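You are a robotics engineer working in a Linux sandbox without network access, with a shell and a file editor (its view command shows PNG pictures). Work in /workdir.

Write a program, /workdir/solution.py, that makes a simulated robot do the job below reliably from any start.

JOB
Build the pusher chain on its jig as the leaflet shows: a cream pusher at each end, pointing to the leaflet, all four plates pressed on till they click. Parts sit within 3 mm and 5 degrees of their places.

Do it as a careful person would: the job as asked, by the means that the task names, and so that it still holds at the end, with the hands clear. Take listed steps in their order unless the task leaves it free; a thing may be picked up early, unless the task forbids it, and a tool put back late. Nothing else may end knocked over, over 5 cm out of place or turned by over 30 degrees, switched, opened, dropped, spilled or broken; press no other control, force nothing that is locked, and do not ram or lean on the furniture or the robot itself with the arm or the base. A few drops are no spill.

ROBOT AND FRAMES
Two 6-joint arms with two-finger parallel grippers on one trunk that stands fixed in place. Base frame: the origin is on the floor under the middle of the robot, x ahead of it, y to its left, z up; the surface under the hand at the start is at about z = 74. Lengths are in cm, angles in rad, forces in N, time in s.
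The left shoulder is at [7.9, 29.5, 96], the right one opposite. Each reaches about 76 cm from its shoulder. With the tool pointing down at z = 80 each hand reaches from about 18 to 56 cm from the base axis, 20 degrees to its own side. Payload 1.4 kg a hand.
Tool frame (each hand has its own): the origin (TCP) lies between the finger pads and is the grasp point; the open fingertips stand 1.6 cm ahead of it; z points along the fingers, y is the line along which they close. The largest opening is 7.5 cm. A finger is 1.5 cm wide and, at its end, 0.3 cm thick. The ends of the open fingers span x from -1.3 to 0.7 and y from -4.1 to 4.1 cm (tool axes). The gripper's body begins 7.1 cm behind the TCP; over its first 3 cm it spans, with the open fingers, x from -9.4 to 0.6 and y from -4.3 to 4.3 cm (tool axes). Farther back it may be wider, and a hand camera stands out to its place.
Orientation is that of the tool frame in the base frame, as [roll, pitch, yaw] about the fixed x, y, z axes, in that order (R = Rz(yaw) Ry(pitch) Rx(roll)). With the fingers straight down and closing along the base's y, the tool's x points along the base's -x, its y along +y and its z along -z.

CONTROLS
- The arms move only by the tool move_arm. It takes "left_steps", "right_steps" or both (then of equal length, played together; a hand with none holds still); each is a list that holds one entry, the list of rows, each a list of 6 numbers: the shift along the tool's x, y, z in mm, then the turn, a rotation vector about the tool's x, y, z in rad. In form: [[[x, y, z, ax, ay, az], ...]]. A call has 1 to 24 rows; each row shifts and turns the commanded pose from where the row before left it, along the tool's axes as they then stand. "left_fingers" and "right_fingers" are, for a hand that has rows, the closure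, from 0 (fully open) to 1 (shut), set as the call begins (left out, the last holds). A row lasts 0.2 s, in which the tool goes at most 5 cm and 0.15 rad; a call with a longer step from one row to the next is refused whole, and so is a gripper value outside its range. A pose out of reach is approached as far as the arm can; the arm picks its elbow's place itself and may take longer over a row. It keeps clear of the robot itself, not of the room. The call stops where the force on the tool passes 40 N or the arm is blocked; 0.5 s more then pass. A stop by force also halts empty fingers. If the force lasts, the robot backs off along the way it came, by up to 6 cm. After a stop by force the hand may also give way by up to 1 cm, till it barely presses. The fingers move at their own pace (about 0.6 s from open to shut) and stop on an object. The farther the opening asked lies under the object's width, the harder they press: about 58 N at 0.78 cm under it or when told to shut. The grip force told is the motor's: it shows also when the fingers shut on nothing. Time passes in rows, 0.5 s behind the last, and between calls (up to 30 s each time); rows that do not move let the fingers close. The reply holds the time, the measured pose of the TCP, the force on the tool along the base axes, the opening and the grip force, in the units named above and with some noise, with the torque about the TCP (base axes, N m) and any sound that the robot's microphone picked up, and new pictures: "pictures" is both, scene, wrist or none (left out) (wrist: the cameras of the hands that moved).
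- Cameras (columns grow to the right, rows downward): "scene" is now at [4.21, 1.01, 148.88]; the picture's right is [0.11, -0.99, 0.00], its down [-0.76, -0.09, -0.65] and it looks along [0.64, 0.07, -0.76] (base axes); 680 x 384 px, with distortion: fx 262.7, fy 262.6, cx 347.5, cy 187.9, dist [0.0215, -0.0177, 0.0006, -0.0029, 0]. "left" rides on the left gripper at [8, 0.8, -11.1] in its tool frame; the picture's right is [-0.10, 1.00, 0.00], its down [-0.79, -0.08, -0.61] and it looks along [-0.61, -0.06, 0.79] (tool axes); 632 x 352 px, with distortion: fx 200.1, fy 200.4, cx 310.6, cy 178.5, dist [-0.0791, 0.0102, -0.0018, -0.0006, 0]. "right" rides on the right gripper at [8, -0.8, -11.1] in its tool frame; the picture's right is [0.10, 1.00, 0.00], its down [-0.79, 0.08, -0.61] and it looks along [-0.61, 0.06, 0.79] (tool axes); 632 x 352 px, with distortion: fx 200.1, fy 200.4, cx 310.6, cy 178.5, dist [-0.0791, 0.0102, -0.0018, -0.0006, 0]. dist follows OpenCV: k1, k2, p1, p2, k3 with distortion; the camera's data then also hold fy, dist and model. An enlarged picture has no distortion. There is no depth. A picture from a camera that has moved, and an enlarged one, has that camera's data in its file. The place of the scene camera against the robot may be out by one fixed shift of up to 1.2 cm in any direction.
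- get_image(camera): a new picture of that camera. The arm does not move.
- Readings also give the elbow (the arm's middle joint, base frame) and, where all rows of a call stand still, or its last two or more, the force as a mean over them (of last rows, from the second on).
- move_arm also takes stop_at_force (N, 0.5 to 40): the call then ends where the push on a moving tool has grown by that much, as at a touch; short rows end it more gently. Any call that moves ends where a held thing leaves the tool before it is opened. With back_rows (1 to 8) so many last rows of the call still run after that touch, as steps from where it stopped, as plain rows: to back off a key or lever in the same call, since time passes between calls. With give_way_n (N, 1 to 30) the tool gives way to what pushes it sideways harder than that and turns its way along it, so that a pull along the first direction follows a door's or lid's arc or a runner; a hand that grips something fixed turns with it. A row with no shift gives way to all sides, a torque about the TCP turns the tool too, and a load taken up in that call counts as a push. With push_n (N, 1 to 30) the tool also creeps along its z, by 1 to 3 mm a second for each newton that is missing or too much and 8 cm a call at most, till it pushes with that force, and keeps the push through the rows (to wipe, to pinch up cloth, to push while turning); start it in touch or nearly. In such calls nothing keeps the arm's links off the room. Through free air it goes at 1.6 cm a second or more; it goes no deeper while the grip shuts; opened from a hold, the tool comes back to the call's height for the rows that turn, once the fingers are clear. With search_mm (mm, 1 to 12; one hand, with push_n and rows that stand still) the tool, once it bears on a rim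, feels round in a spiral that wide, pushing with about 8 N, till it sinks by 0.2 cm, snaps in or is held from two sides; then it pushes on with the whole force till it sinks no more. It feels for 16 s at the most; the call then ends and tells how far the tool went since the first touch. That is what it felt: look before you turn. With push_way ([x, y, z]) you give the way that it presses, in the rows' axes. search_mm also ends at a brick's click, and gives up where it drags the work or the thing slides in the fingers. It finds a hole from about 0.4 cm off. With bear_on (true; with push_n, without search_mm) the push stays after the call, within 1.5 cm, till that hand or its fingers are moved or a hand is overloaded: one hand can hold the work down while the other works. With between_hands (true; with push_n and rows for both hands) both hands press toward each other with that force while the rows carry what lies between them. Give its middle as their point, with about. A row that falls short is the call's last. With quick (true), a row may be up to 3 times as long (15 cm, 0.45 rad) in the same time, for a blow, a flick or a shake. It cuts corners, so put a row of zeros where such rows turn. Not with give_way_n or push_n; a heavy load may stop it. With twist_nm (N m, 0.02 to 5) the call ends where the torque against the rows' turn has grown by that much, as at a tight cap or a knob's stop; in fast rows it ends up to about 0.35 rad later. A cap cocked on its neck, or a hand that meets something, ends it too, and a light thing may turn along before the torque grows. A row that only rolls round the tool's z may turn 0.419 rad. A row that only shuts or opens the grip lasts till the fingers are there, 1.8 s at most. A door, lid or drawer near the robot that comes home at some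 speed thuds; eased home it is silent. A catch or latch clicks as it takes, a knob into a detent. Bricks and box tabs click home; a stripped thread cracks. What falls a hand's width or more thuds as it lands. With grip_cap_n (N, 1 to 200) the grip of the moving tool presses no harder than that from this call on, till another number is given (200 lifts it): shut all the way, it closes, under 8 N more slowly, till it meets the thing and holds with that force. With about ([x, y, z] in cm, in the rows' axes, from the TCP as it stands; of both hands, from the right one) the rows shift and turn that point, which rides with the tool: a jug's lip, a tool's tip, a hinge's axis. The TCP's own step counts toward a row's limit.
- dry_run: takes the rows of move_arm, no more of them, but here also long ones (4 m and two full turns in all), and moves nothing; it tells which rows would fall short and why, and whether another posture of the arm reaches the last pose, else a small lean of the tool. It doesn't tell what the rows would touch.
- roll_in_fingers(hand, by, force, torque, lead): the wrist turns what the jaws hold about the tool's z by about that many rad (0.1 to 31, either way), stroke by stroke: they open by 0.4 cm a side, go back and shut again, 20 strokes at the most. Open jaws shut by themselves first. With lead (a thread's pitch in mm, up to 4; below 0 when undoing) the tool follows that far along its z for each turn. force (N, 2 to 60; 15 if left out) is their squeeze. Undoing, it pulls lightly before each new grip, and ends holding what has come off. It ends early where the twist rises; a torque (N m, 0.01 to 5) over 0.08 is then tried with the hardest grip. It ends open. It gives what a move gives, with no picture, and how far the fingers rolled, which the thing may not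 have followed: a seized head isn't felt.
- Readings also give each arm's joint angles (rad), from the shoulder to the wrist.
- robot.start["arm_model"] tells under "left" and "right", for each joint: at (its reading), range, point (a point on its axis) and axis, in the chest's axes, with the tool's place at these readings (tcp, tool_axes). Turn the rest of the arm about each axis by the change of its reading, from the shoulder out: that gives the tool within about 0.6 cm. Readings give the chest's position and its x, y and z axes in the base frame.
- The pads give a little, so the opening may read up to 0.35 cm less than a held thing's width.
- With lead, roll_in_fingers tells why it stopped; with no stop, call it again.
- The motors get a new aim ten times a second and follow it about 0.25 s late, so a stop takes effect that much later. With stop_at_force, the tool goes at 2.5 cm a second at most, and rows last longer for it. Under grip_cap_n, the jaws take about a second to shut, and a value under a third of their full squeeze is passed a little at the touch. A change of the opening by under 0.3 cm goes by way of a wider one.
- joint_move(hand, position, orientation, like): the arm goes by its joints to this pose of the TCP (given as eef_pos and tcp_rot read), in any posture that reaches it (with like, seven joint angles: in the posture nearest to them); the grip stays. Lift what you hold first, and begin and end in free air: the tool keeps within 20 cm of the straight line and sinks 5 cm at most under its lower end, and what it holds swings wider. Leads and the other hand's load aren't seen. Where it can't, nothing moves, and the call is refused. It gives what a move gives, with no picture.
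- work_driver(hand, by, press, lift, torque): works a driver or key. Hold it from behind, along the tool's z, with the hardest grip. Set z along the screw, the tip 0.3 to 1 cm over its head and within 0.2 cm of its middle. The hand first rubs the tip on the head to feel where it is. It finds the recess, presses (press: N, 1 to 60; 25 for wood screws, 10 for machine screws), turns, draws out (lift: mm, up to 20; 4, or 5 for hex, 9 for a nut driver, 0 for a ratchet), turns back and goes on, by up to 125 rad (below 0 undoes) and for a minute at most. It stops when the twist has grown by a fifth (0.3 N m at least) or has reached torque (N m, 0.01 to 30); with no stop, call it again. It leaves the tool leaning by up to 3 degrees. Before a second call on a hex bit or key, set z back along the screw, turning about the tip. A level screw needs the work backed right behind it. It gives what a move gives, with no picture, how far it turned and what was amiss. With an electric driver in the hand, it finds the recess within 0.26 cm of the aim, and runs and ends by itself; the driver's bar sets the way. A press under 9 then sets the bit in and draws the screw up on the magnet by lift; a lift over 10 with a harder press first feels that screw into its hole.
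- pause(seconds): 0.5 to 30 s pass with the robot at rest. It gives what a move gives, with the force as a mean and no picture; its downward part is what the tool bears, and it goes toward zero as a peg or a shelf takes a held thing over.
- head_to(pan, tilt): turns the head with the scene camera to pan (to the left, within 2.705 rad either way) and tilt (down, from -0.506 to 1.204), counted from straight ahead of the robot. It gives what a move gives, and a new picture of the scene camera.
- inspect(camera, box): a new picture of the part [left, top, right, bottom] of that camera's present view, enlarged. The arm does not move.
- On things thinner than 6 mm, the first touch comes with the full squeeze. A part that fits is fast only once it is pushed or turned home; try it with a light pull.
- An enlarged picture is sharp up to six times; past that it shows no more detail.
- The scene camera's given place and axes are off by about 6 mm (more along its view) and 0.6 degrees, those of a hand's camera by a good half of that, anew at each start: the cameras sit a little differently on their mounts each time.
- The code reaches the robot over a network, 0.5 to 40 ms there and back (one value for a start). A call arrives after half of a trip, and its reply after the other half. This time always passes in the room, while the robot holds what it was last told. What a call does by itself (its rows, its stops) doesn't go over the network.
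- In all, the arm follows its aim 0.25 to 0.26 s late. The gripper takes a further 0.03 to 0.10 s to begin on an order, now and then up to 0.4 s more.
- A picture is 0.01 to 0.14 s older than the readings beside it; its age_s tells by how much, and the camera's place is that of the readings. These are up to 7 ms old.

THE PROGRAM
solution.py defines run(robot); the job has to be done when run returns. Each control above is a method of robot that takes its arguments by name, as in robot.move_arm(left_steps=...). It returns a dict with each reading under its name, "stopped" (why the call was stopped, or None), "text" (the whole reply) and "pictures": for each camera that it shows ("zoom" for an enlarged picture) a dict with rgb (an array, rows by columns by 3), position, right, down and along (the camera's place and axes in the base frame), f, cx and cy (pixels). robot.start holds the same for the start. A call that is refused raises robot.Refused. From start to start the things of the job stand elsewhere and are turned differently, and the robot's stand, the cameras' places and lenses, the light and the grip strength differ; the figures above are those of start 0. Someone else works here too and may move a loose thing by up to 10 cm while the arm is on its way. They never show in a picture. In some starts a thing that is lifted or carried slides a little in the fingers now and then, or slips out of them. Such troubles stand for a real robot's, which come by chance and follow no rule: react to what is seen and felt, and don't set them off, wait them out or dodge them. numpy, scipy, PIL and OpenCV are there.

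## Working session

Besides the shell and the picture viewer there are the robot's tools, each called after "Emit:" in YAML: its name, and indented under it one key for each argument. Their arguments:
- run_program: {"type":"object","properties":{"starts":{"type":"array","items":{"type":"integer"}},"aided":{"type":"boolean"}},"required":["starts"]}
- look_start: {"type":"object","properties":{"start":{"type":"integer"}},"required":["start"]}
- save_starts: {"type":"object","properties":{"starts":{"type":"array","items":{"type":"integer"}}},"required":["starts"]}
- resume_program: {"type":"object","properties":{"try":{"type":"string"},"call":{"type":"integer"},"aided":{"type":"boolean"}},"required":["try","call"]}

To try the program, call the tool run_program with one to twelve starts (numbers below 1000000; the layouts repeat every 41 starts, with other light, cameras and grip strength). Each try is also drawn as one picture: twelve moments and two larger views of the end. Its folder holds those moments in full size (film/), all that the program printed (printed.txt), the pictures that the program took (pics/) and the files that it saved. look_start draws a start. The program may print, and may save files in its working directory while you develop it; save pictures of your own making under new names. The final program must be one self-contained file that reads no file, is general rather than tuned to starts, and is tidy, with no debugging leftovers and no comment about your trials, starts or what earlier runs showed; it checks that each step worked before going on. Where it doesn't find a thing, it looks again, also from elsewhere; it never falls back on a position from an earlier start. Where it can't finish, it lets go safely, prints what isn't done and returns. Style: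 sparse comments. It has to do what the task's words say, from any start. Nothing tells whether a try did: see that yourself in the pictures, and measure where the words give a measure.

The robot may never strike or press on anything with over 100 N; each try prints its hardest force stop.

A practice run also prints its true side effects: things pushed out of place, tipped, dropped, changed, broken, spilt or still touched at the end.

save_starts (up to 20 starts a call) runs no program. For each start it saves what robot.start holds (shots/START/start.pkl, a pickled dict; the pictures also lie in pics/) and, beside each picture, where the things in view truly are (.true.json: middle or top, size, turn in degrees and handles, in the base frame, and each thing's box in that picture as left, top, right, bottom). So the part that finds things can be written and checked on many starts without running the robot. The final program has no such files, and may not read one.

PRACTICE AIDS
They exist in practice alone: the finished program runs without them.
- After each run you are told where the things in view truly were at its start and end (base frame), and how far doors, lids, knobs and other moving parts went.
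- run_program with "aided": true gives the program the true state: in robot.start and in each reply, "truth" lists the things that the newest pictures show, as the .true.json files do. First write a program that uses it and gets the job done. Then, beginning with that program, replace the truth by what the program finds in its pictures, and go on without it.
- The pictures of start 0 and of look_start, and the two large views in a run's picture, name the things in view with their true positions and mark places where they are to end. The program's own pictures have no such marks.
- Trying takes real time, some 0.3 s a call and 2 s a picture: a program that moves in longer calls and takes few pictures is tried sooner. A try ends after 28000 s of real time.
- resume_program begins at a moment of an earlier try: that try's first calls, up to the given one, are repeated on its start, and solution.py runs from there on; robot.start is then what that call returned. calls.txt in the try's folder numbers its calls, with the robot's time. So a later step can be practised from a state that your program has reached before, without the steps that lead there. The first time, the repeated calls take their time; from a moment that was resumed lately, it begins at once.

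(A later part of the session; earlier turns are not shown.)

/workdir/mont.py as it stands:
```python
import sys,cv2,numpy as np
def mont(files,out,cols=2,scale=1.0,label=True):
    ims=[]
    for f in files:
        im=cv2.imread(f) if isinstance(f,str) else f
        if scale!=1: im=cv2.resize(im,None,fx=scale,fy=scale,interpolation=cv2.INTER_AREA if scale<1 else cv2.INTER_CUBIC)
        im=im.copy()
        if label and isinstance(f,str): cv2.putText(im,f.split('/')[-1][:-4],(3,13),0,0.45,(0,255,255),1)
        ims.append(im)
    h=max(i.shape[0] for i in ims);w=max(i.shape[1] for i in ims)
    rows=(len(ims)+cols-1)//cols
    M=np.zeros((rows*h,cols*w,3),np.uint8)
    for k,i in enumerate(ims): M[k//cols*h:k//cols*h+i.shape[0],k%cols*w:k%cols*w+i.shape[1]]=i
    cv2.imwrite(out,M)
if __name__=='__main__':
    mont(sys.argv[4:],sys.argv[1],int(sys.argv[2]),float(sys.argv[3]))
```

Emit:
run_program:
  starts: [2,4,6,7,8,9,11,12,13,14,17,18]
  aided: true

```text
start 2: the program ran to its end; ended at 2032 s after 1568 calls; force stops 0; side effects: none; picture: runs/016_start2/film.png
truly, at the start (base frame, cm): pin link middle [35.6, 33.9, 75.4], turned -106.0 degrees; inner link middle [52.1, -34.2, 74.9], turned 73.0 degrees; pin link middle [54.9, 35.8, 75.4], turned 143.0 degrees; inner link middle [41.1, -23.9, 74.9], turned -124.0 degrees; pin link middle [65.7, 11.1, 75.4], turned 177.0 degrees; inner link middle [41.3, -35.4, 74.9], turned -178.0 degrees; pin link middle [42.4, 47.5, 75.4], turned 48.0 degrees; inner link middle [52.5, -18.2, 74.9], turned 1.0 degrees; pusher plate middle [30.7, 5.8, 74.8], turned 33.0 degrees; plain plate middle [39.4, 22.3, 74.2], turned 0.0 degrees; plain plate middle [52.7, -4.8, 75.6], turned 37.0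 degrees; pusher plate middle [35.8, -4.8, 76.3], turned -32.0 degrees
truly, at the end (base frame, cm): pin link middle [52.5, 17.5, 76.7], turned -89.0 degrees; inner link middle [52.5, -7.5, 76.4], turned -89.0 degrees; pin link middle [52.5, -4.0, 76.6], turned 90.0 degrees; inner link middle [52.8, 6.8, 76.7], turned -88.0 degrees; pin link middle [52.8, 3.2, 76.8], turned 87.0 degrees; inner link middle [52.6, 13.9, 76.6], turned 94.0 degrees; pin link middle [52.7, 10.4, 76.8], turned 90.0 degrees; inner link middle [52.6, -0.4, 76.6], turned 87.0 degrees; pusher plate middle [55.3, -4.0, 78.1], turned -90.0 degrees; plain plate middle [52.7, 10.4, 77.7], turned -90.0 degrees; plain plate middle [52.7, 3.2, 77.8], turned 87.0 degrees; pusher plate middle [55.3, 17.6, 78.1], turned -89.0 degrees

start 4: the program ran to its end; ended at 1078 s after 745 calls; force stops 0; side effects: none; picture: runs/016_start4/film.png
truly, at the start (base frame, cm): pin link middle [48.3, 23.0, 75.4], turned -57.0 degrees; inner link middle [42.8, -29.4, 74.9], turned 149.0 degrees; pin link middle [27.7, 30.2, 75.4], turned -40.0 degrees; inner link middle [26.2, -14.0, 74.9], turned 5.0 degrees; pin link middle [41.0, 29.6, 75.4], turned -179.0 degrees; inner link middle [46.8, -44.2, 74.9], turned -147.0 degrees; pin link middle [36.0, 14.3, 75.4], turned -146.0 degrees; inner link middle [49.6, -35.6, 74.9], turned 81.0 degrees; pusher plate middle [34.9, -0.5, 75.6], turned -166.0 degrees; plain plate middle [25.3, 12.2, 74.2], turned -99.0 degrees; plain plate middle [34.4, -17.0, 75.3], turned 141.0 degrees; pusher plate middle [27.5, -12.5, 76.1], turned -172.0 degrees
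truly, at the end (base frame, cm): pin link middle [47.5, 0.4, 76.6], turned -90.0 degrees; inner link middle [47.6, -10.4, 76.4], turned -89.0 degrees; pin link middle [47.6, -14.0, 76.6], turned -90.0 degrees; inner link middle [47.5, 4.0, 76.4], turned 89.0 degrees; pin link middle [47.5, -6.8, 76.6], turned 90.0 degrees; inner link middle [47.5, -17.5, 76.4], turned 89.0 degrees; pin link middle [47.6, 7.6, 76.6], turned -90.0 degrees; inner link middle [47.5, -3.2, 76.4], turned -90.0 degrees; pusher plate middle [50.4, 7.6, 78.0], turned -90.0 degrees; plain plate middle [47.5, -6.8, 77.5], turned -90.0 degrees; plain plate middle [47.5, 0.4, 77.5], turned -89.0 degrees; pusher plate middle [50.4, -13.9, 78.0], turned -90.0 degrees

start 6: the program ran to its end; ended at 1676 s after 980 calls; force stops 0; side effects: none; picture: runs/016_start6/film.png
truly, at the start (base frame, cm): pin link middle [37.7, 40.8, 75.4], turned 11.0 degrees; inner link middle [37.0, -0.4, 74.9], turned 67.0 degrees; pin link middle [55.6, 36.1, 75.4], turned -145.0 degrees; inner link middle [68.4, -5.6, 74.9], turned -169.0 degrees; pin link middle [41.8, 23.3, 75.4], turned -111.0 degrees; inner link middle [46.2, -38.4, 74.9], turned 162.0 degrees; pin link middle [54.1, 24.6, 75.4], turned 13.0 degrees; inner link middle [67.5, -43.3, 74.9], turned 176.0 degrees; pusher plate middle [56.3, 4.3, 76.1], turned 154.0 degrees; plain plate middle [47.4, 8.3, 74.8], turned -8.0 degrees; plain plate middle [50.8, -18.0, 74.8], turned -174.0 degrees; pusher plate middle [50.4, -12.3, 74.8], turned -176.0 degrees
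truly, at the end (base frame, cm): pin link middle [57.5, -9.0, 76.6], turned -91.0 degrees; inner link middle [57.5, 8.9, 76.4], turned -90.0 degrees; pin link middle [57.5, -1.8, 76.6], turned -90.0 degrees; inner link middle [68.4, -5.6, 74.9], turned -169.0 degrees; pin link middle [57.5, 12.5, 76.6], turned -89.0 degrees; inner link middle [57.5, -12.6, 76.4], turned -90.0 degrees; pin link middle [57.5, 5.3, 76.6], turned 89.0 degrees; inner link middle [57.5, 1.7, 76.4], turned -90.0 degrees; pusher plate middle [56.5, -24.2, 74.7], turned 165.0 degrees; plain plate middle [47.4, 8.3, 74.8], turned -8.0 degrees; plain plate middle [50.8, -18.0, 74.8], turned -174.0 degrees; pusher plate middle [50.4, -12.3, 74.8], turned -176.0 degrees

start 7: the program ran to its end; ended at 1112 s after 767 calls; force stops 0; side effects: none; picture: runs/016_start7/film.png
truly, at the start (base frame, cm): pin link middle [30.1, 22.5, 75.4], turned -16.0 degrees; inner link middle [40.3, -27.6, 74.9], turned 132.0 degrees; pin link middle [32.2, 43.6, 75.4], turned 159.0 degrees; inner link middle [28.8, -29.1, 74.9], turned 164.0 degrees; pin link middle [39.3, 29.4, 75.4], turned -163.0 degrees; inner link middle [47.4, -37.6, 74.9], turned 127.0 degrees; pin link middle [24.6, 16.5, 75.4], turned 87.0 degrees; inner link middle [35.2, -20.5, 74.9], turned -70.0 degrees; pusher plate middle [33.4, 2.1, 75.3], turned 110.0 degrees; plain plate middle [43.1, 3.7, 75.6], turned 117.0 degrees; plain plate middle [26.1, -18.6, 75.8], turned 58.0 degrees; pusher plate middle [41.1, -11.4, 76.1], turned -147.0 degrees; leaflet middle [62.1, -3.0, 87.3], turned -94.0 degrees
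truly, at the end (base frame, cm): pin link middle [42.5, 7.6, 76.6], turned 90.0 degrees; inner link middle [42.5, -17.6, 76.4], turned -90.0 degrees; pin link middle [42.5, -6.8, 76.6], turned 90.0 degrees; inner link middle [42.5, 4.0, 76.4], turned 91.0 degrees; pin link middle [42.5, 0.4, 76.6], turned 90.0 degrees; inner link middle [42.5, -10.4, 76.4], turned -90.0 degrees; pin link middle [42.5, -14.0, 76.6], turned -90.0 degrees; inner link middle [42.6, -3.2, 76.4], turned -90.0 degrees; pusher plate middle [45.3, 7.6, 78.0], turned -90.0 degrees; plain plate middle [42.5, -6.8, 77.5], turned -90.0 degrees; plain plate middle [42.5, 0.4, 77.5], turned 90.0 degrees; pusher plate middle [45.3, -14.0, 78.0], turned -90.0 degrees

start 8: the program ran to its end; ended at 1108 s after 747 calls; force stops 0; side effects: none; picture: runs/016_start8/film.png
truly, at the start (base frame, cm): pin link middle [60.0, 41.3, 75.4], turned 95.0 degrees; inner link middle [44.9, -13.3, 74.9], turned 24.0 degrees; pin link middle [45.2, 24.7, 75.4], turned -160.0 degrees; inner link middle [38.8, -34.0, 74.9], turned -100.0 degrees; pin link middle [48.6, 35.8, 75.4], turned 56.0 degrees; inner link middle [33.8, -20.4, 74.9], turned 44.0 degrees; pin link middle [43.8, 43.1, 75.4], turned 1.0 degrees; inner link middle [55.6, -15.3, 74.9], turned 34.0 degrees; pusher plate middle [31.6, 4.9, 74.7], turned -27.0 degrees; plain plate middle [31.7, 18.9, 74.2], turned 69.0 degrees; plain plate middle [31.8, -13.7, 74.2], turned 101.0 degrees; pusher plate middle [31.9, -5.6, 75.4], turned 102.0 degrees
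truly, at the end (base frame, cm): pin link middle [52.5, -4.0, 76.6], turned 90.0 degrees; inner link middle [52.6, -0.4, 76.4], turned 90.0 degrees; pin link middle [52.6, 17.5, 76.6], turned -90.0 degrees; inner link middle [52.5, 6.8, 76.4], turned -90.0 degrees; pin link middle [52.5, 3.2, 76.6], turned 90.0 degrees; inner link middle [52.5, -7.5, 76.4], turned -90.0 degrees; pin link middle [52.5, 10.4, 76.6], turned -90.0 degrees; inner link middle [52.5, 13.9, 76.4], turned -90.0 degrees; pusher plate middle [55.3, -4.0, 78.0], turned -91.0 degrees; plain plate middle [52.5, 3.2, 77.5], turned -90.0 degrees; plain plate middle [52.5, 10.4, 77.5], turned 90.0 degrees; pusher plate middle [55.4, 17.5, 78.0], turned -90.0 degrees

start 9: the program ran to its end; ended at 1968 s after 1277 calls; force stops 0; side effects: none; picture: runs/016_start9/film.png
truly, at the start (base frame, cm): pin link middle [42.9, 44.4, 75.4], turned -108.0 degrees; inner link middle [43.6, -13.6, 74.9], turned 97.0 degrees; pin link middle [41.9, 26.1, 75.4], turned 107.0 degrees; inner link middle [45.8, -33.2, 74.9], turned -21.0 degrees; pin link middle [32.0, 38.0, 75.4], turned 10.0 degrees; inner link middle [38.1, -13.7, 74.9], turned 24.0 degrees; pin link middle [31.7, 44.3, 75.4], turned 38.0 degrees; inner link middle [30.9, -23.6, 74.9], turned 74.0 degrees; pusher plate middle [33.6, 10.5, 75.8], turned -17.0 degrees; plain plate middle [25.1, 19.4, 74.2], turned 45.0 degrees; plain plate middle [45.4, -4.7, 75.5], turned 81.0 degrees; pusher plate middle [46.3, 6.6, 76.1], turned -41.0 degrees
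truly, at the end (base frame, cm): pin link middle [47.6, 8.2, 76.6], turned -90.0 degrees; inner link middle [47.5, -2.6, 76.4], turned 90.0 degrees; pin link middle [47.5, 1.0, 76.6], turned 90.0 degrees; inner link middle [47.6, 11.8, 76.5], turned -92.0 degrees; pin link middle [47.5, 15.3, 76.7], turned -84.0 degrees; inner link middle [47.6, 4.6, 76.5], turned 89.0 degrees; pin link middle [47.6, 22.5, 76.6], turned -90.0 degrees; inner link middle [47.4, 18.9, 76.6], turned -95.0 degrees; pusher plate middle [33.6, 10.5, 75.8], turned -17.0 degrees; plain plate middle [49.4, 15.8, 75.6], turned -92.0 degrees; plain plate middle [40.7, 27.2, 74.2], turned 94.0 degrees; pusher plate middle [50.0, 33.5, 74.7], turned 14.0 degrees

start 11: the program ran to its end; ended at 8565 s after 3387 calls; force stops 0; side effects: pc inner0 on the floor; pc pin1 on the floor; pc inner2 on the floor; pc pin3 on the floor; picture: runs/016_start11/film.png
truly, at the start (base frame, cm): pin link middle [36.2, 19.2, 75.4], turned -145.0 degrees; inner link middle [38.5, -22.8, 74.9], turned 98.0 degrees; pin link middle [37.9, 35.9, 75.4], turned -146.0 degrees; inner link middle [38.7, -14.4, 74.9], turned 158.0 degrees; pin link middle [64.0, 44.7, 75.4], turned 82.0 degrees; inner link middle [50.3, -20.4, 74.9], turned 40.0 degrees; pin link middle [46.4, 52.7, 75.4], turned 95.0 degrees; inner link middle [51.0, -13.6, 74.9], turned 61.0 degrees; pusher plate middle [55.0, 21.0, 75.9], turned -36.0 degrees; plain plate middle [41.0, 26.4, 75.0], turned -115.0 degrees; plain plate middle [48.0, -6.4, 74.6], turned -180.0 degrees; pusher plate middle [54.6, 10.3, 75.9], turned -155.0 degrees
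truly, at the end (base frame, cm): pin link middle [57.5, 22.5, 76.6], turned -90.0 degrees; inner link middle [-29.0, 42.9, 0.9], turned 157.0 degrees; inner link middle [57.5, -2.5, 76.4], turned 90.0 degrees; pin link middle [57.5, 1.0, 76.6], turned 90.0 degrees; inner link middle [-3.9, 56.1, 0.9], turned 64.0 degrees; inner link middle [57.8, 11.7, 76.4], turned 90.0 degrees; pusher plate middle [50.9, 33.0, 74.7], turned -14.0 degrees; plain plate middle [41.0, 26.4, 75.0], turned -115.0 degrees; plain plate middle [48.0, -6.4, 74.6], turned -180.0 degrees; pusher plate middle [45.5, 33.7, 74.7], turned -44.0 degrees

start 12: the program ran to its end; ended at 1130 s after 796 calls; force stops 0; side effects: none; picture: runs/016_start12/film.png
truly, at the start (base frame, cm): pin link middle [44.9, 36.6, 75.4], turned 126.0 degrees; inner link middle [40.6, -32.1, 74.9], turned 78.0 degrees; pin link middle [51.1, 43.8, 75.4], turned 125.0 degrees; inner link middle [31.8, -5.6, 74.9], turned -128.0 degrees; pin link middle [63.2, 26.6, 75.4], turned -8.0 degrees; inner link middle [44.5, -16.0, 74.9], turned 83.0 degrees; pin link middle [34.8, 27.1, 75.4], turned -178.0 degrees; inner link middle [56.4, -23.3, 74.9], turned 2.0 degrees; pusher plate middle [47.3, 3.9, 75.6], turned 70.0 degrees; plain plate middle [54.4, 17.0, 75.6], turned 21.0 degrees; plain plate middle [30.1, -1.0, 74.2], turned 25.0 degrees; pusher plate middle [37.0, 2.6, 76.3], turned -153.0 degrees
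truly, at the end (base frame, cm): pin link middle [52.5, 10.3, 76.6], turned 90.0 degrees; inner link middle [52.5, 6.7, 76.4], turned 90.0 degrees; pin link middle [52.5, 3.1, 76.6], turned 90.0 degrees; inner link middle [52.6, 13.9, 76.4], turned 90.0 degrees; pin link middle [52.5, -4.0, 76.6], turned -89.0 degrees; inner link middle [52.5, -7.6, 76.4], turned -91.0 degrees; pin link middle [52.6, 17.5, 76.6], turned 90.0 degrees; inner link middle [52.5, -0.4, 76.4], turned 90.0 degrees; pusher plate middle [55.4, 17.5, 78.0], turned -90.0 degrees; plain plate middle [52.5, 3.1, 77.5], turned -90.0 degrees; plain plate middle [52.5, 10.3, 77.5], turned -90.0 degrees; pusher plate middle [55.3, -3.9, 78.0], turned -89.0 degrees

start 13: the program ran to its end; ended at 1328 s after 1032 calls; force stops 0; side effects: none; picture: runs/016_start13/film.png
truly, at the start (base frame, cm): pin link middle [49.5, 21.6, 75.4], turned 34.0 degrees; inner link middle [48.1, -34.4, 74.9], turned 79.0 degrees; pin link middle [37.6, 23.8, 75.4], turned 73.0 degrees; inner link middle [37.5, -5.6, 74.9], turned -77.0 degrees; pin link middle [60.4, 46.5, 75.4], turned -46.0 degrees; inner link middle [54.3, -23.6, 74.9], turned -6.0 degrees; pin link middle [51.4, 37.8, 75.4], turned -157.0 degrees; inner link middle [47.1, -45.1, 74.9], turned 75.0 degrees; pusher plate middle [57.2, 10.2, 76.1], turned -17.0 degrees; plain plate middle [42.4, 5.8, 75.8], turned -76.0 degrees; plain plate middle [47.1, -16.5, 74.6], turned 163.0 degrees; pusher plate middle [46.2, -7.7, 75.3], turned 36.0 degrees
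truly, at the end (base frame, cm): pin link middle [57.5, 5.3, 76.6], turned 90.0 degrees; inner link middle [57.5, 1.7, 76.4], turned 90.0 degrees; pin link middle [57.5, 12.5, 76.6], turned 90.0 degrees; inner link middle [57.5, 8.9, 76.4], turned -91.0 degrees; pin link middle [57.5, -1.9, 76.6], turned -90.0 degrees; inner link middle [57.5, -5.4, 76.4], turned -91.0 degrees; pin link middle [57.5, -9.0, 76.6], turned -90.0 degrees; inner link middle [57.5, -12.6, 76.4], turned 90.0 degrees; pusher plate middle [64.2, -24.9, 74.7], turned -104.0 degrees; plain plate middle [57.5, 5.3, 77.5], turned -90.0 degrees; plain plate middle [57.5, -1.9, 77.5], turned 90.0 degrees; pusher plate middle [46.2, -7.7, 75.3], turned 36.0 degrees

start 14: the program ran to its end; ended at 1162 s after 811 calls; force stops 0; side effects: none; picture: runs/016_start14/film.png
truly, at the start (base frame, cm): pin link middle [37.8, 24.8, 75.4], turned -29.0 degrees; inner link middle [21.4, -35.6, 74.9], turned 119.0 degrees; pin link middle [39.6, 19.8, 75.4], turned 2.0 degrees; inner link middle [45.6, -44.4, 74.9], turned -136.0 degrees; pin link middle [30.0, 12.7, 75.4], turned -19.0 degrees; inner link middle [30.7, -30.9, 74.9], turned 96.0 degrees; pin link middle [48.8, 38.0, 75.4], turned -117.0 degrees; inner link middle [28.6, -45.6, 74.9], turned 75.0 degrees; pusher plate middle [43.1, 3.5, 76.1], turned -103.0 degrees; plain plate middle [36.4, 8.6, 74.2], turned -61.0 degrees; plain plate middle [37.8, -21.4, 75.1], turned -145.0 degrees; pusher plate middle [33.5, -11.8, 75.3], turned -35.0 degrees; leaflet middle [65.8, -17.4, 87.3], turned -92.0 degrees
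truly, at the end (base frame, cm): pin link middle [42.5, -6.8, 76.6], turned -90.0 degrees; inner link middle [42.5, 4.0, 76.4], turned -91.0 degrees; pin link middle [42.5, 0.4, 76.6], turned -90.0 degrees; inner link middle [42.5, -10.4, 76.4], turned -90.0 degrees; pin link middle [42.5, 7.6, 76.6], turned 90.0 degrees; inner link middle [42.5, -17.6, 76.4], turned -90.0 degrees; pin link middle [42.5, -14.0, 76.6], turned 90.0 degrees; inner link middle [42.5, -3.2, 76.4], turned -90.0 degrees; pusher plate middle [45.4, 7.6, 78.0], turned -90.0 degrees; plain plate middle [42.5, 0.4, 77.5], turned -90.0 degrees; plain plate middle [42.5, -6.8, 77.5], turned -90.0 degrees; pusher plate middle [45.3, -14.0, 78.0], turned -90.0 degrees

start 17: the program ran to its end; ended at 1048 s after 732 calls; force stops 0; side effects: none; picture: runs/016_start17/film.png
truly, at the start (base frame, cm): pin link middle [37.4, 48.5, 75.4], turned -118.0 degrees; inner link middle [47.4, -27.4, 74.9], turned -83.0 degrees; pin link middle [30.1, 28.8, 75.4], turned -23.0 degrees; inner link middle [34.8, -16.5, 74.9], turned 60.0 degrees; pin link middle [21.7, 27.0, 75.4], turned 174.0 degrees; inner link middle [50.7, -19.6, 74.9], turned -104.0 degrees; pin link middle [39.1, 40.8, 75.4], turned -60.0 degrees; inner link middle [35.3, -22.3, 74.9], turned -171.0 degrees; pusher plate middle [29.3, 9.0, 76.3], turned -90.0 degrees; plain plate middle [28.8, 16.9, 75.3], turned -90.0 degrees; plain plate middle [44.8, 1.8, 75.5], turned -77.0 degrees; pusher plate middle [29.5, -2.2, 75.8], turned -92.0 degrees
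truly, at the end (base frame, cm): pin link middle [42.5, 3.2, 76.6], turned -91.0 degrees; inner link middle [42.5, 14.0, 76.4], turned -90.0 degrees; pin link middle [42.5, 17.6, 76.6], turned -90.0 degrees; inner link middle [42.5, -7.5, 76.4], turned 89.0 degrees; pin link middle [42.6, -4.0, 76.6], turned 90.0 degrees; inner link middle [42.5, -0.4, 76.4], turned -90.0 degrees; pin link middle [42.5, 10.4, 76.6], turned -90.0 degrees; inner link middle [42.5, 6.8, 76.4], turned -90.0 degrees; pusher plate middle [45.3, 17.6, 78.0], turned -90.0 degrees; plain plate middle [42.5, 3.2, 77.5], turned -91.0 degrees; plain plate middle [42.5, 10.4, 77.5], turned -90.0 degrees; pusher plate middle [45.4, -4.0, 78.0], turned -90.0 degrees

start 18: the program ran to its end; ended at 1418 s after 975 calls; force stops 0; side effects: none; picture: runs/016_start18/film.png
truly, at the start (base frame, cm): pin link middle [35.0, 25.5, 75.4], turned -172.0 degrees; inner link middle [68.2, -47.8, 74.9], turned -153.0 degrees; pin link middle [45.9, 16.9, 75.4], turned -160.0 degrees; inner link middle [43.0, -35.3, 74.9], turned -19.0 degrees; pin link middle [54.2, 32.7, 75.4], turned 148.0 degrees; inner link middle [34.7, -47.8, 74.9], turned -142.0 degrees; pin link middle [36.3, 14.1, 75.4], turned 69.0 degrees; inner link middle [56.9, -31.4, 74.9], turned 179.0 degrees; pusher plate middle [49.7, -1.5, 75.9], turned -99.0 degrees; plain plate middle [54.0, 5.8, 75.6], turned -170.0 degrees; plain plate middle [51.7, -16.7, 75.7], turned 135.0 degrees; pusher plate middle [49.5, -13.5, 75.9], turned -103.0 degrees
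truly, at the end (base frame, cm): pin link middle [52.5, -14.0, 76.6], turned 90.0 degrees; inner link middle [52.5, 3.9, 76.4], turned 90.0 degrees; pin link middle [52.5, 7.5, 76.6], turned -90.0 degrees; inner link middle [52.5, -10.4, 76.4], turned -90.0 degrees; pin link middle [52.5, -6.8, 76.6], turned -90.0 degrees; inner link middle [52.5, -17.6, 76.4], turned 90.0 degrees; pin link middle [52.5, 0.4, 76.6], turned 90.0 degrees; inner link middle [52.5, -3.2, 76.4], turned -90.0 degrees; pusher plate middle [55.4, 7.5, 78.0], turned -90.0 degrees; plain plate middle [52.5, 0.4, 77.5], turned 90.0 degrees; plain plate middle [52.5, -6.8, 77.5], turned 90.0 degrees; pusher plate middle [55.4, -14.0, 78.0], turned -90.0 degrees
```

```bash
cd /workdir
for s in 2 6 9 13; do echo "#### $s"; grep -E '^==|Setback|NOT SEAT|STOP|CRASH|Not done|chain is' runs/016_start$s/log.txt | cut -c1-150 | uniq -c | awk '{$1=$1};1' | head -48; done
```

```text
#### 2
1 == plain plate [52.49 -4.57] right w1.8/1.8 pitch 15 to [ 44.8 -12.32 74. ] cost 2.3
1 == pin link [35.58 34.54] left w4.38/4.38 pitch 15 to -10.8 cost 0.4
1 == pin link [42.38 48.31] left w4.38/4.38 pitch 15 to -3.6 cost 0.8
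1 == pin link [54.89 36.42] left w4.38/4.38 pitch 30 to 3.6 cost 1.4
1 NOT SEATED
1 == pin link [52.26 3.25] right w4.38/4.38 pitch 30 to 10.8 cost 2.7
1 == pin link [65.71 11.55] left w0.78/0.78 pitch 45 to [45.76 -2.86 74. ] cost 5.9
1 == pin link [45.96 -3.18] left w4.38/4.38 pitch 30 to 3.6 cost 1.4
1 == inner link [ 52.02 -34.08] right w1.8/1.8 pitch 15 to 14.4 cost 0.3
1 == inner link [ 52.27 -18. ] right w1.8/1.8 pitch 30 to 7.2 cost 1.5
1 == inner link [ 41.15 -35.16] right w5.4/5.4 pitch 0 to [ 34.38 -14.42 74. ] cost 2.4
1 == inner link [ 34.43 -14.37] left w1.8/1.8 pitch 22 to -7.200000000000001 cost 0.4
1 == inner link [ 40.94 -23.57] right w1.8/1.8 pitch 30 to [41.33 14.65 74.56] cost 2.8
1 == inner link [41.8 15.17] left w1.8/1.8 pitch 22 to 0.0 cost 0.4
1 == plain plate [39.3 22.85] left w5.4/5.4 pitch 0 to [42.03 15.26 74.56] cost 3.2
1 == plain plate [42.08 15.12] left w1.8/1.8 pitch 15 to -3.6 cost 0.4
1 Setback: one plain plate is not where it was seen
1 == plain plate [ 40.75 -17.42] right w1.8/1.8 pitch 1 to [ 34.95 -15.57 74. ] cost 3.3
1 == plain plate [ 35.06 -15.48] left w1.8/1.8 pitch 23 to 3.6 cost 1.1
1 == pusher plate [34.01 -6.86] left w1.2/1.2 pitch 14 to -10.8 cost 0.9
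1 Setback: the hand's camera does not make out the jig
1 == pusher plate [52.53 18.01] left w1.2/1.2 pitch 22 to -10.8 cost 0.8
1 NOT SEATED
1 == pusher plate [52.43 18.03] left w1.2/1.2 pitch 23 to -10.8 cost 1.9
1 NOT SEATED
1 == pusher plate [52.5 18.01] left w1.2/1.2 pitch 22 to -10.8 cost 3.0
1 NOT SEATED
1 == pusher plate [52.54 17.86] left w1.2/1.2 pitch 21 to -10.8 cost 3.9
1 NOT SEATED
1 == pusher plate [52.45 18.05] left w1.2/1.2 pitch 23 to -10.8 cost 5.8
1 NOT SEATED
1 == pusher plate [52.7 17.96] left w1.2/1.2 pitch 15 to -10.8 cost 6.2
1 NOT SEATED
1 == pusher plate [52.95 17.97] left w1.2/1.2 pitch 23 to -10.8 cost 7.2
1 NOT SEATED
1 == pusher plate [52.42 18.02] left w1.2/1.2 pitch 23 to -10.8 cost 8.3
1 NOT SEATED
1 == pusher plate [52.54 18.05] left w1.2/1.2 pitch 15 to -10.8 cost 9.3
1 == pusher plate [32.01 3.67] right w1.2/1.2 pitch 18 to 10.8 cost 0.9
1 The chain is built, and all four plates have clicked.
#### 6
1 == pusher plate [56.47 6.3 ] right w1.2/1.2 pitch 44 to [ 55.91 -22.09 74. ] cost 3.3
1 == pin link [40.89 23.09] left w4.38/4.38 pitch 15 to -10.8 cost 0.8
1 NOT SEATED
1 == pin link [56.49 12.22] left w4.38/4.38 pitch 21 to -10.8 cost 2.8
1 == pin link [53.32 24.28] left w4.38/4.38 pitch 23 to -3.6 cost 1.2
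1 == pin link [54.85 35.95] left w4.38/4.38 pitch 37 to 3.6 cost 2.2
1 == pin link [36.78 40.79] left w4.38/4.38 pitch 0 to [34.38 13.76 74. ] cost 3.5
1 == pin link [34.44 13.37] right w4.38/4.38 pitch 23 to 10.8 cost 1.2
1 == inner link [35.9 -0.64] left w1.8/1.8 pitch 22 to -7.200000000000001 cost 0.5
1 == inner link [ 44.98 -39.09] right w5.4/5.4 pitch 22 to 14.4 cost 1.6
1 == inner link [ 66.42 -43.87] right w1.8/1.8 pitch 45 to [40.1 19.45 74. ] cost 4.4
1 == inner link [40.23 19.93] left w1.8/1.8 pitch 30 to 0.0 cost 0.9
5 Setback: no hand can get at a inner link
1 == inner link [67.62 -6.17] right w1.8/1.8 pitch 45 to 7.2 cost 14.2
1 Setback: one inner link is not where it was seen
20 Setback: no hand can get at a inner link
1 Not done: inner link 3, plain plate 1, plain plate 2, pusher plate 1, pusher plate 2
#### 9
1 == pusher plate [44.75 4.91] left w1.2/1.2 pitch 0 to [35.53 -9.68 74. ] cost 1.7
1 Setback: one pusher plate is not where it was seen
1 == plain plate [45.71 -4.26] left w1.8/1.8 pitch 11 to [41.01 18.84 74. ] cost 2.3
1 == pusher plate [44.74 4.84] left w1.2/1.2 pitch 7 to [50.46 31.36 74. ] cost 2.8
1 == pin link [31.45 44.79] left w4.38/4.38 pitch 0 to -10.8 cost 0.0
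1 == pin link [31.71 38.5 ] left w4.38/4.38 pitch 0 to -3.6 cost 0.0
1 == pin link [42.87 45.06] left w4.38/4.38 pitch 1 to 3.6 cost 0.1
1 == pin link [41.62 26.75] left w4.38/4.38 pitch 7 to 10.8 cost 0.6
1 == inner link [ 43.86 -13.36] right w1.8/1.8 pitch 7 to 14.4 cost 0.1
1 == inner link [ 38.26 -13.75] right w1.8/1.8 pitch 22 to 7.2 cost 0.8
1 == inner link [ 31.18 -23.66] right w1.8/1.8 pitch 1 to [37. -8.89 74. ] cost 1.5
1 == inner link [37.26 -8.61] left w1.8/1.8 pitch 1 to -7.200000000000001 cost 0.0
1 == inner link [ 46.27 -33.23] right w1.8/1.8 pitch 1 to [39.41 -8.42 74. ] cost 1.6
1 == inner link [39.74 -7.96] left w1.8/1.8 pitch 0 to 0.0 cost 0.0
1 == plain plate [24.94 19.68] left w1.8/1.8 pitch 8 to -3.6 cost 0.5
1 NOT SEATED
1 == plain plate [47.79 15.77] left w1.8/1.8 pitch 6 to -3.6 cost 2.1
1 Setback: the plain plate is not rightly between the fingers
1 STOP stopped in row 2 (left hand): the held thing left the tool; the commanded pose is now the measured one [ 0.38 0.83 1.36 0.91 1.44 -1.17] []
1 == plain plate [44.77 9.61] left w1.8/1.8 pitch 25 to -3.6 cost 0.4
1 Setback: the plain plate is not rightly between the fingers
1 Setback: one plain plate is not where it was seen
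1 == plain plate [44.8 9.65] left w1.8/1.8 pitch 28 to -3.6 cost 1.6
1 Setback: the plain plate is not rightly between the fingers
1 Setback: one plain plate is not where it was seen
1 == plain plate [44.8 9.61] left w1.8/1.8 pitch 23 to -3.6 cost 2.7
1 Setback: the plain plate is not rightly between the fingers
3 Setback: one plain plate is not where it was seen
1 == plain plate [44.38 7.81] left w5.4/5.4 pitch 5 to -3.6 cost 8.5
1 Setback: the plain plate is not rightly between the fingers
1 Setback: one plain plate is not where it was seen
1 == plain plate [44.83 9.65] left w1.8/1.8 pitch 28 to -3.6 cost 5.9
1 Setback: one plain plate is not where it was seen
1 == plain plate [44.04 13.11] left w1.8/1.8 pitch 27 to -3.6 cost 5.8
1 Setback: one plain plate is not where it was seen
1 == plain plate [44.56 9.52] left w1.8/1.8 pitch 24 to -3.6 cost 6.7
2 Setback: one plain plate is not where it was seen
1 == plain plate [44.78 9.58] left w1.8/1.8 pitch 25 to -3.6 cost 7.4
1 Setback: the plain plate is not rightly between the fingers
1 == plain plate [44.68 7.88] left w1.8/1.8 pitch 19 to -3.6 cost 8.6
1 Setback: the plain plate is not rightly between the fingers
1 == plain plate [41.16 18.93] left w1.8/1.8 pitch 1 to -3.6 cost 0.3
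1 Setback: one plain plate is not where it was seen
1 == plain plate [44.82 12.83] left w5.4/5.4 pitch 5 to [45.21 34.73 74. ] cost 13.2
1 Setback: the plain plate is not rightly between the fingers
1 == plain plate [44.94 12.84] left w5.4/5.4 pitch 7 to [36.13 0.54 74.56] cost 13.5
1 Setback: the plain plate is not rightly between the fingers
1 == plain plate [44.6 11.99] left w1.8/1.8 pitch 20 to -3.6 cost 8.6
#### 13
1 == pusher plate [56.52 7. ] right w1.2/1.2 pitch 45 to [ 61.21 -25.02 74. ] cost 6.4
1 == pin link [37.68 23.38] left w4.38/4.38 pitch 23 to -10.8 cost 0.8
1 == pin link [49.65 21.12] left w4.38/4.38 pitch 30 to -3.6 cost 1.4
1 == pin link [60.57 46.19] left w4.38/4.38 pitch 37 to 3.6 cost 2.4
1 == pin link [51.51 37.45] left w4.38/4.38 pitch 15 to [50.77 2.07 74. ] cost 3.4
1 == pin link [50.6 1.97] right w4.38/4.38 pitch 30 to 10.8 cost 1.4
1 == inner link [ 46.9 -45.86] right w5.4/5.4 pitch 22 to 14.4 cost 1.7
1 == inner link [37.65 -5.98] left w5.4/5.4 pitch 22 to -7.200000000000001 cost 1.9
1 == inner link [ 54.23 -24.3 ] right w5.4/5.4 pitch 30 to 7.2 cost 2.3
1 == inner link [ 47.87 -35.19] right w5.4/5.4 pitch 37 to 0.0 cost 3.4
1 == plain plate [42.5 5.34] left w5.4/5.4 pitch 30 to -3.6 cost 4.0
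1 == plain plate [ 47.13 -17.16] right w1.8/1.8 pitch 19 to [ 47.07 -19.36 74. ] cost 7.4
1 == plain plate [ 47.13 -19.34] right w5.4/5.4 pitch 37 to 3.6 cost 5.6
1 STOP stopped in row 5 (right hand): the arm was blocked (hand on something outside); the commanded pose is now the measured one [0.56 1.07 1.03 0.47 1
1 Setback: the right arm fell short: stopped in row 5 (right hand): the arm was blocked (hand on something outside); the commanded pose is now the measu
25 Setback: no plain plate is to be found within reach
1 Not done: plain plate 2, pusher plate 1, pusher plate 2
```

```bash
cd /workdir && grep -n -E '^==|Setback|NOT SEAT|STOP|CRASH|Not done|HEARD' runs/016_start11/log.txt | cut -c1-170 | head -40
```

```text
60:== pusher plate [53.05 18.86] left w1.2/1.2 pitch 15 to [49.53 30.39 74.  ] cost 1.8
72:== pusher plate [53.09 12.85] left w1.2/1.2 pitch 15 to [43.09 31.9  74.  ] cost 2.1
84:== pin link [35.91 19.2 ] left w4.38/4.38 pitch 23 to -10.8 cost 0.8
105:== pin link [37.66 36.06] left w4.38/4.38 pitch 23 to -3.6 cost 0.9
125:== pin link [46.34 52.91] left w4.38/4.38 pitch 30 to 3.6 cost 1.4
145:== pin link [63.91 44.72] left w4.38/4.38 pitch 38 to 10.8 cost 2.4
177:== inner link [ 38.17 -14.53] right w5.4/5.4 pitch 38 to 14.4 cost 3.2
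200:== inner link [ 37.82 -22.96] right w1.8/1.8 pitch 0 to [ 41.08 -10.43  74.  ] cost 3.2
213:== inner link [ 41.34 -10.25] left w5.4/5.4 pitch 22 to -7.200000000000001 cost 1.6
235:== inner link [ 49.66 -20.81] right w1.8/1.8 pitch 8 to [ 39.  -10.8  74. ] cost 3.9
247:Setback: one inner link is not where it was seen
259:== inner link [ 34.2  -10.77] left w5.4/5.4 pitch 22 to 0.0 cost 2.0
289:Setback: the inner link is not where it was let go
290:   HEARD thud
301:== inner link [ 50.42 -13.91] right w1.8/1.8 pitch 15 to [39.92 -8.4  74.  ] cost 3.9
313:== inner link [39.94 -8.36] left w5.4/5.4 pitch 22 to 0.0 cost 2.1
390:Setback: no inner link is to be found within reach
455:Setback: no inner link is to be found within reach
520:Setback: no inner link is to be found within reach
585:Setback: no inner link is to be found within reach
650:Setback: no inner link is to be found within reach
715:Setback: no inner link is to be found within reach
780:Setback: no inner link is to be found within reach
845:Setback: no inner link is to be found within reach
910:Setback: no inner link is to be found within reach
975:Setback: no inner link is to be found within reach
1040:Setback: no inner link is to be found within reach
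1105:Setback: no inner link is to be found within reach
1170:Setback: no inner link is to be found within reach
1235:Setback: no inner link is to be found within reach
1300:Setback: no inner link is to be found within reach
1365:Setback: no inner link is to be found within reach
1430:Setback: no inner link is to be found within reach
1495:Setback: no inner link is to be found within reach
1560:Setback: no inner link is to be found within reach
1625:Setback: no inner link is to be found within reach
1690:Setback: no inner link is to be found within reach
1755:Setback: no inner link is to be found within reach
1820:Setback: no inner link is to be found within reach
1885:Setback: no inner link is to be found within reach
```

```bash
cd /workdir && for s in 4 7 8 12 14 17 18; do echo "#### $s: $(grep -c '^==' runs/016_start$s/log.txt) moves; $(grep -c HEARD runs/016_start$s/log.txt) heard"; grep -E 'Setback|NOT SEAT|STOP|CRASH|Not done' runs/016_start$s/log.txt | cut -c1-150 ; done; grep -h HEARD runs/016_*/log.txt | sort | uniq -c
```

```text
#### 4: 14 moves; 4 heard
Setback: one inner link is not where it was seen
#### 7: 15 moves; 4 heard
Setback: one pin link is not where it was seen
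NOT SEATED
#### 8: 15 moves; 4 heard
Setback: no hand can get at a plain plate
#### 12: 15 moves; 4 heard
#### 14: 16 moves; 4 heard
#### 17: 14 moves; 4 heard
Setback: one plain plate is not where it was seen
#### 18: 20 moves; 4 heard
Setback: one inner link is not where it was seen
      1    HEARD pop
     35    HEARD snap
      1    HEARD thud
```

```bash
cd /workdir && sed -n 259,292p runs/016_start11/log.txt | cut -c1-200
```

```text
== inner link [ 34.2  -10.77] left w5.4/5.4 pitch 22 to 0.0 cost 2.0
   servo 1 [ 0.35 -1.05  0.35 -0.19  0.28 -0.15]
   servo 3 [-0.46 -0.25 -0.16  0.06  0.12 -0.22]
[76] locate inner link [0.75] face 1.00 share 1.00 tilt 0.4 z 74.10 d [-1.66 -0.93  0.05  0.3   0.05 -0.07]
   servo 7 [ 0.65  0.01  1.27  0.2  -0.13 -0.  ]
   servo 0 [ 0.51 -0.33  0.3  -0.08 -0.32 -0.04]
shut gap 5.13 for 5.4 touches False miss [ 0.32  0.3  -0.86  0.06  0.03  0.07] F [-0.92  0.87  1.49]
[77] in hand 0.75 share 0.86 gap 5.13 d [-0.47 -0.1  -0.72 -0.56  0.31 -0.38]
   servo 2 [ 0.58  0.88 -0.44 -0.09 -0.16  0.03]
[78] in hand 0.72 share 0.86 gap 5.13 d [ 0.19  0.04 -0.39  0.19  1.15  0.02]
[79] jig 0.64 n 607 d [-0.79  0.47  1.56  0.35  0.87  0.27]
   servo 1 [ 0.54  0.98  1.06  0.32 -0.02  0.23]
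[80] in hand 0.59 share 0.86 gap 5.13 d [ 0.45 -0.04 -0.55 -0.68 -2.51 -0.31]
[81] jig 0.63 n 591 d [-0.03  0.24 -0.12  0.06  0.   -0.05]
   servo 1 [-0.51 -0.05  0.47 -0.18  0.4  -0.2 ]
   trim 1 [ 0.09 -0.21  0.09]
  over: at [-0.2  -0.08 25.66] rot [-0.07 -0.25 -0.1 ] F [ 2.7 -1.  -0.6] gap 5.13
  push 0.1: at [-0.23 -0.03  1.21] rot [ 0.07 -0.31 -0.09] F [-0.5  0.1  0.8] gap 5.13
  push 0.6: at [-0.26 -0.13  0.65] rot [ 0.08 -0.31 -0.09] F [-0.4  0.2  4.5] gap 5.13
[82] jig 0.57 n 430 d [ 0.79 -0.66  0.01 -0.14  0.02 -0.02]
[83] examine 0.48 [-0.61  0.1   1.82] rot [9.16 1.65 0.84]
press [ 90. -30.]
   servo 1 [ 1.34 -0.82  1.9  -0.25 -0.22 -0.1 ]
[84] jig 0.56 n 417 d [-0.6   0.78 -0.25  0.03 -0.02  0.02]
[85] examine 0.46 [-0.57  0.12  1.82] rot [10.1   1.89  1.23]
   servo 7 [ 0.06  0.51  2.6   0.06 -0.09  0.01]
   force 4 off [ 0.47 -0.43  0.66] F [-1.91 -0.02  8.01] snaps 0
   force 8 off [ 0.23 -1.02 -0.31] F [-2.37  0.6  11.76] snaps 0
[86] jig 0.42 n 419 d [-0.18 -0.39 -0.19 -0.07 -0.15  0.11]
[87] examine 0.38 [-2.78 -3.07  6.07] rot [ 8.95  0.73 -0.56]
Setback: the inner link is not where it was let go
   HEARD thud
   pusher plate [0.96 0.94] next 0.51
   inner link [0.89 0.79 0.88] next 0.16
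```

```bash
cd /workdir && awk '/^== plain plate \[24.94/{p=1} p&&n++<62' runs/016_start9/log.txt | grep -v servo | cut -c1-170
```

```text
== plain plate [24.94 19.68] left w1.8/1.8 pitch 8 to -3.6 cost 0.5
[94] locate plain plate [0.94] face 1.00 share 1.00 tilt 1.1 z 74.01 d [-1.32  0.68 -0.31  0.02  0.05  0.01]
shut gap 1.64 for 1.8 touches True miss [-3.47  1.34  1.25  0.01  1.28 -0.28] F [-1.74  1.    6.48]
[95] in hand 0.89 share 0.65 gap 1.64 d [-1.03  0.05  1.37  0.56 -0.5  -0.03]
[96] in hand 0.92 share 0.66 gap 1.64 d [ 0.07  0.1  -0.38 -0.02  0.7  -0.14]
[97] jig 0.69 n 219 d [ 0.42  0.91  1.76 -0.14  0.97  0.11]
[98] in hand 0.87 share 0.65 gap 1.64 d [-0.14  0.01  0.58  0.24 -0.7   0.11]
[99] jig 0.63 n 237 d [ 0.08 -0.44  0.25 -0.02  0.15 -0.01]
   trim 3 [ 0.28 -0.26 -0.25]
  over: at [-0.27 -0.27  7.72] rot [-0.22 -0.49  0.24] F [-2.3  2.3  0. ] gap 1.64
  push 0.1: at [1.74 3.65 5.7 ] rot [ 0.67 -0.96  0.24] F [1.  0.5 1. ] gap 1.64
  push 0.6: at [1.97 3.85 5.17] rot [ 0.72 -0.97  0.24] F [0.4 0.1 3.1] gap 1.64
  push 1.3: at [0.93 4.34 4.28] rot [ 1.15 -0.28  0.04] F [ 0.4 -1.2  6. ] gap 1.64
[100] jig 0.65 n 263 d [-0.1   0.79  0.42  0.01  0.1   0.01]
[101] examine 0.53 [ 0.9   0.52 -2.41] rot [-2.11 -3.16 -0.97]
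press [0. 0.]
[102] jig 0.65 n 239 d [ 0.66 -0.45 -0.56 -0.09 -0.03  0.08]
[103] examine 0.62 [ 0.23  1.11 -3.14] rot [-1.19 -3.56  0.6 ]
   force 4 off [ -1.61  -4.55 -12.59] F [ 3.33 -1.22  3.04] snaps 0
   force 8 off [ -3.06  -6.14 -15.13] F [-0.64  0.61  4.45] snaps 0
   force 12 off [ -2.68  -5.97 -16.44] F [ 0.67 -0.34  9.33] snaps 0
   force 16 off [ -2.49  -6.55 -17.76] F [ 1.39 -0.11 13.55] snaps 0
   force 20 off [ -2.52  -6.78 -18.66] F [ 0.79 -0.21 15.34] snaps 0
   force 24 off [ -2.38  -6.8  -19.55] F [ 0.12  0.44 19.44] snaps 0
   force 28 off [ -2.46  -7.28 -20.62] F [ 0.03  0.09 23.06] snaps 0
NOT SEATED
[104] locate plain plate [0.56] face 0.27 share 0.67 tilt 6.1 z 76.90 d [-0.71 -1.01 -3.21 -1.57  0.54 -0.52]
== plain plate [47.79 15.77] left w1.8/1.8 pitch 6 to -3.6 cost 2.1
[105] locate plain plate [0.75] face 0.08 share 0.44 tilt 7.2 z 76.56 d [ 0.39  1.27 -3.39 -1.17  0.16  0.29]
shut gap 0.47 for 1.8 touches False miss [-1.97  1.57 -0.39  0.48  0.57  0.04] F [ 0.21 -0.24 -0.05]
Setback: the plain plate is not rightly between the fingers
STOP stopped in row 2 (left hand): the held thing left the tool; the commanded pose is now the measured one [ 0.38  0.83  1.36  0.91  1.44 -1.17] []
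   pusher plate [0.92 0.88] next 0.47
   plain plate [1.   0.67] next 0.65

  part pusher plate [50.79 31.32 74.05] tilt 0 score 0.92
  part pusher plate [32.93  8.04 75.74] tilt 13 score 0.88
  part plain plate [41.36 18.86 74.01] tilt 1 score 1.00
  part plain plate [44.26  9.54 75.61] tilt 17 score 0.67
[106] locate plain plate [0.59] face 0.33 share 1.00 tilt 23.3 z 75.76 d [  5.19   0.64   1.55  -1.21 -39.63  -2.59]
== plain plate [44.77  9.61] left w1.8/1.8 pitch 25 to -3.6 cost 0.4
[107] locate plain plate [0.59] face 0.27 share 1.00 tilt 23.1 z 76.44 d [-2.2   4.4   6.73 -0.2   0.22 -0.48]
shut gap 0.0 for 1.8 touches False miss [-0.36  0.11  0.4   0.28  0.38 -0.2 ] F [ 2.04 -1.56 -1.46]
Setback: the plain plate is not rightly between the fingers
   pusher plate [0.93 0.88] next 0.46
```

```bash
cd /workdir && python mont.py /tmp/m.png 3 0.75 runs/016_start11/v080.jpg runs/016_start11/v083.jpg runs/016_start11/v085.jpg runs/016_start11/v087.jpg runs/016_start9/v098.jpg runs/016_start9/v101.jpg runs/016_start9/v103.jpg runs/016_start9/v104.jpg runs/016_start9/v107.jpg
```

```text
(no output)
```

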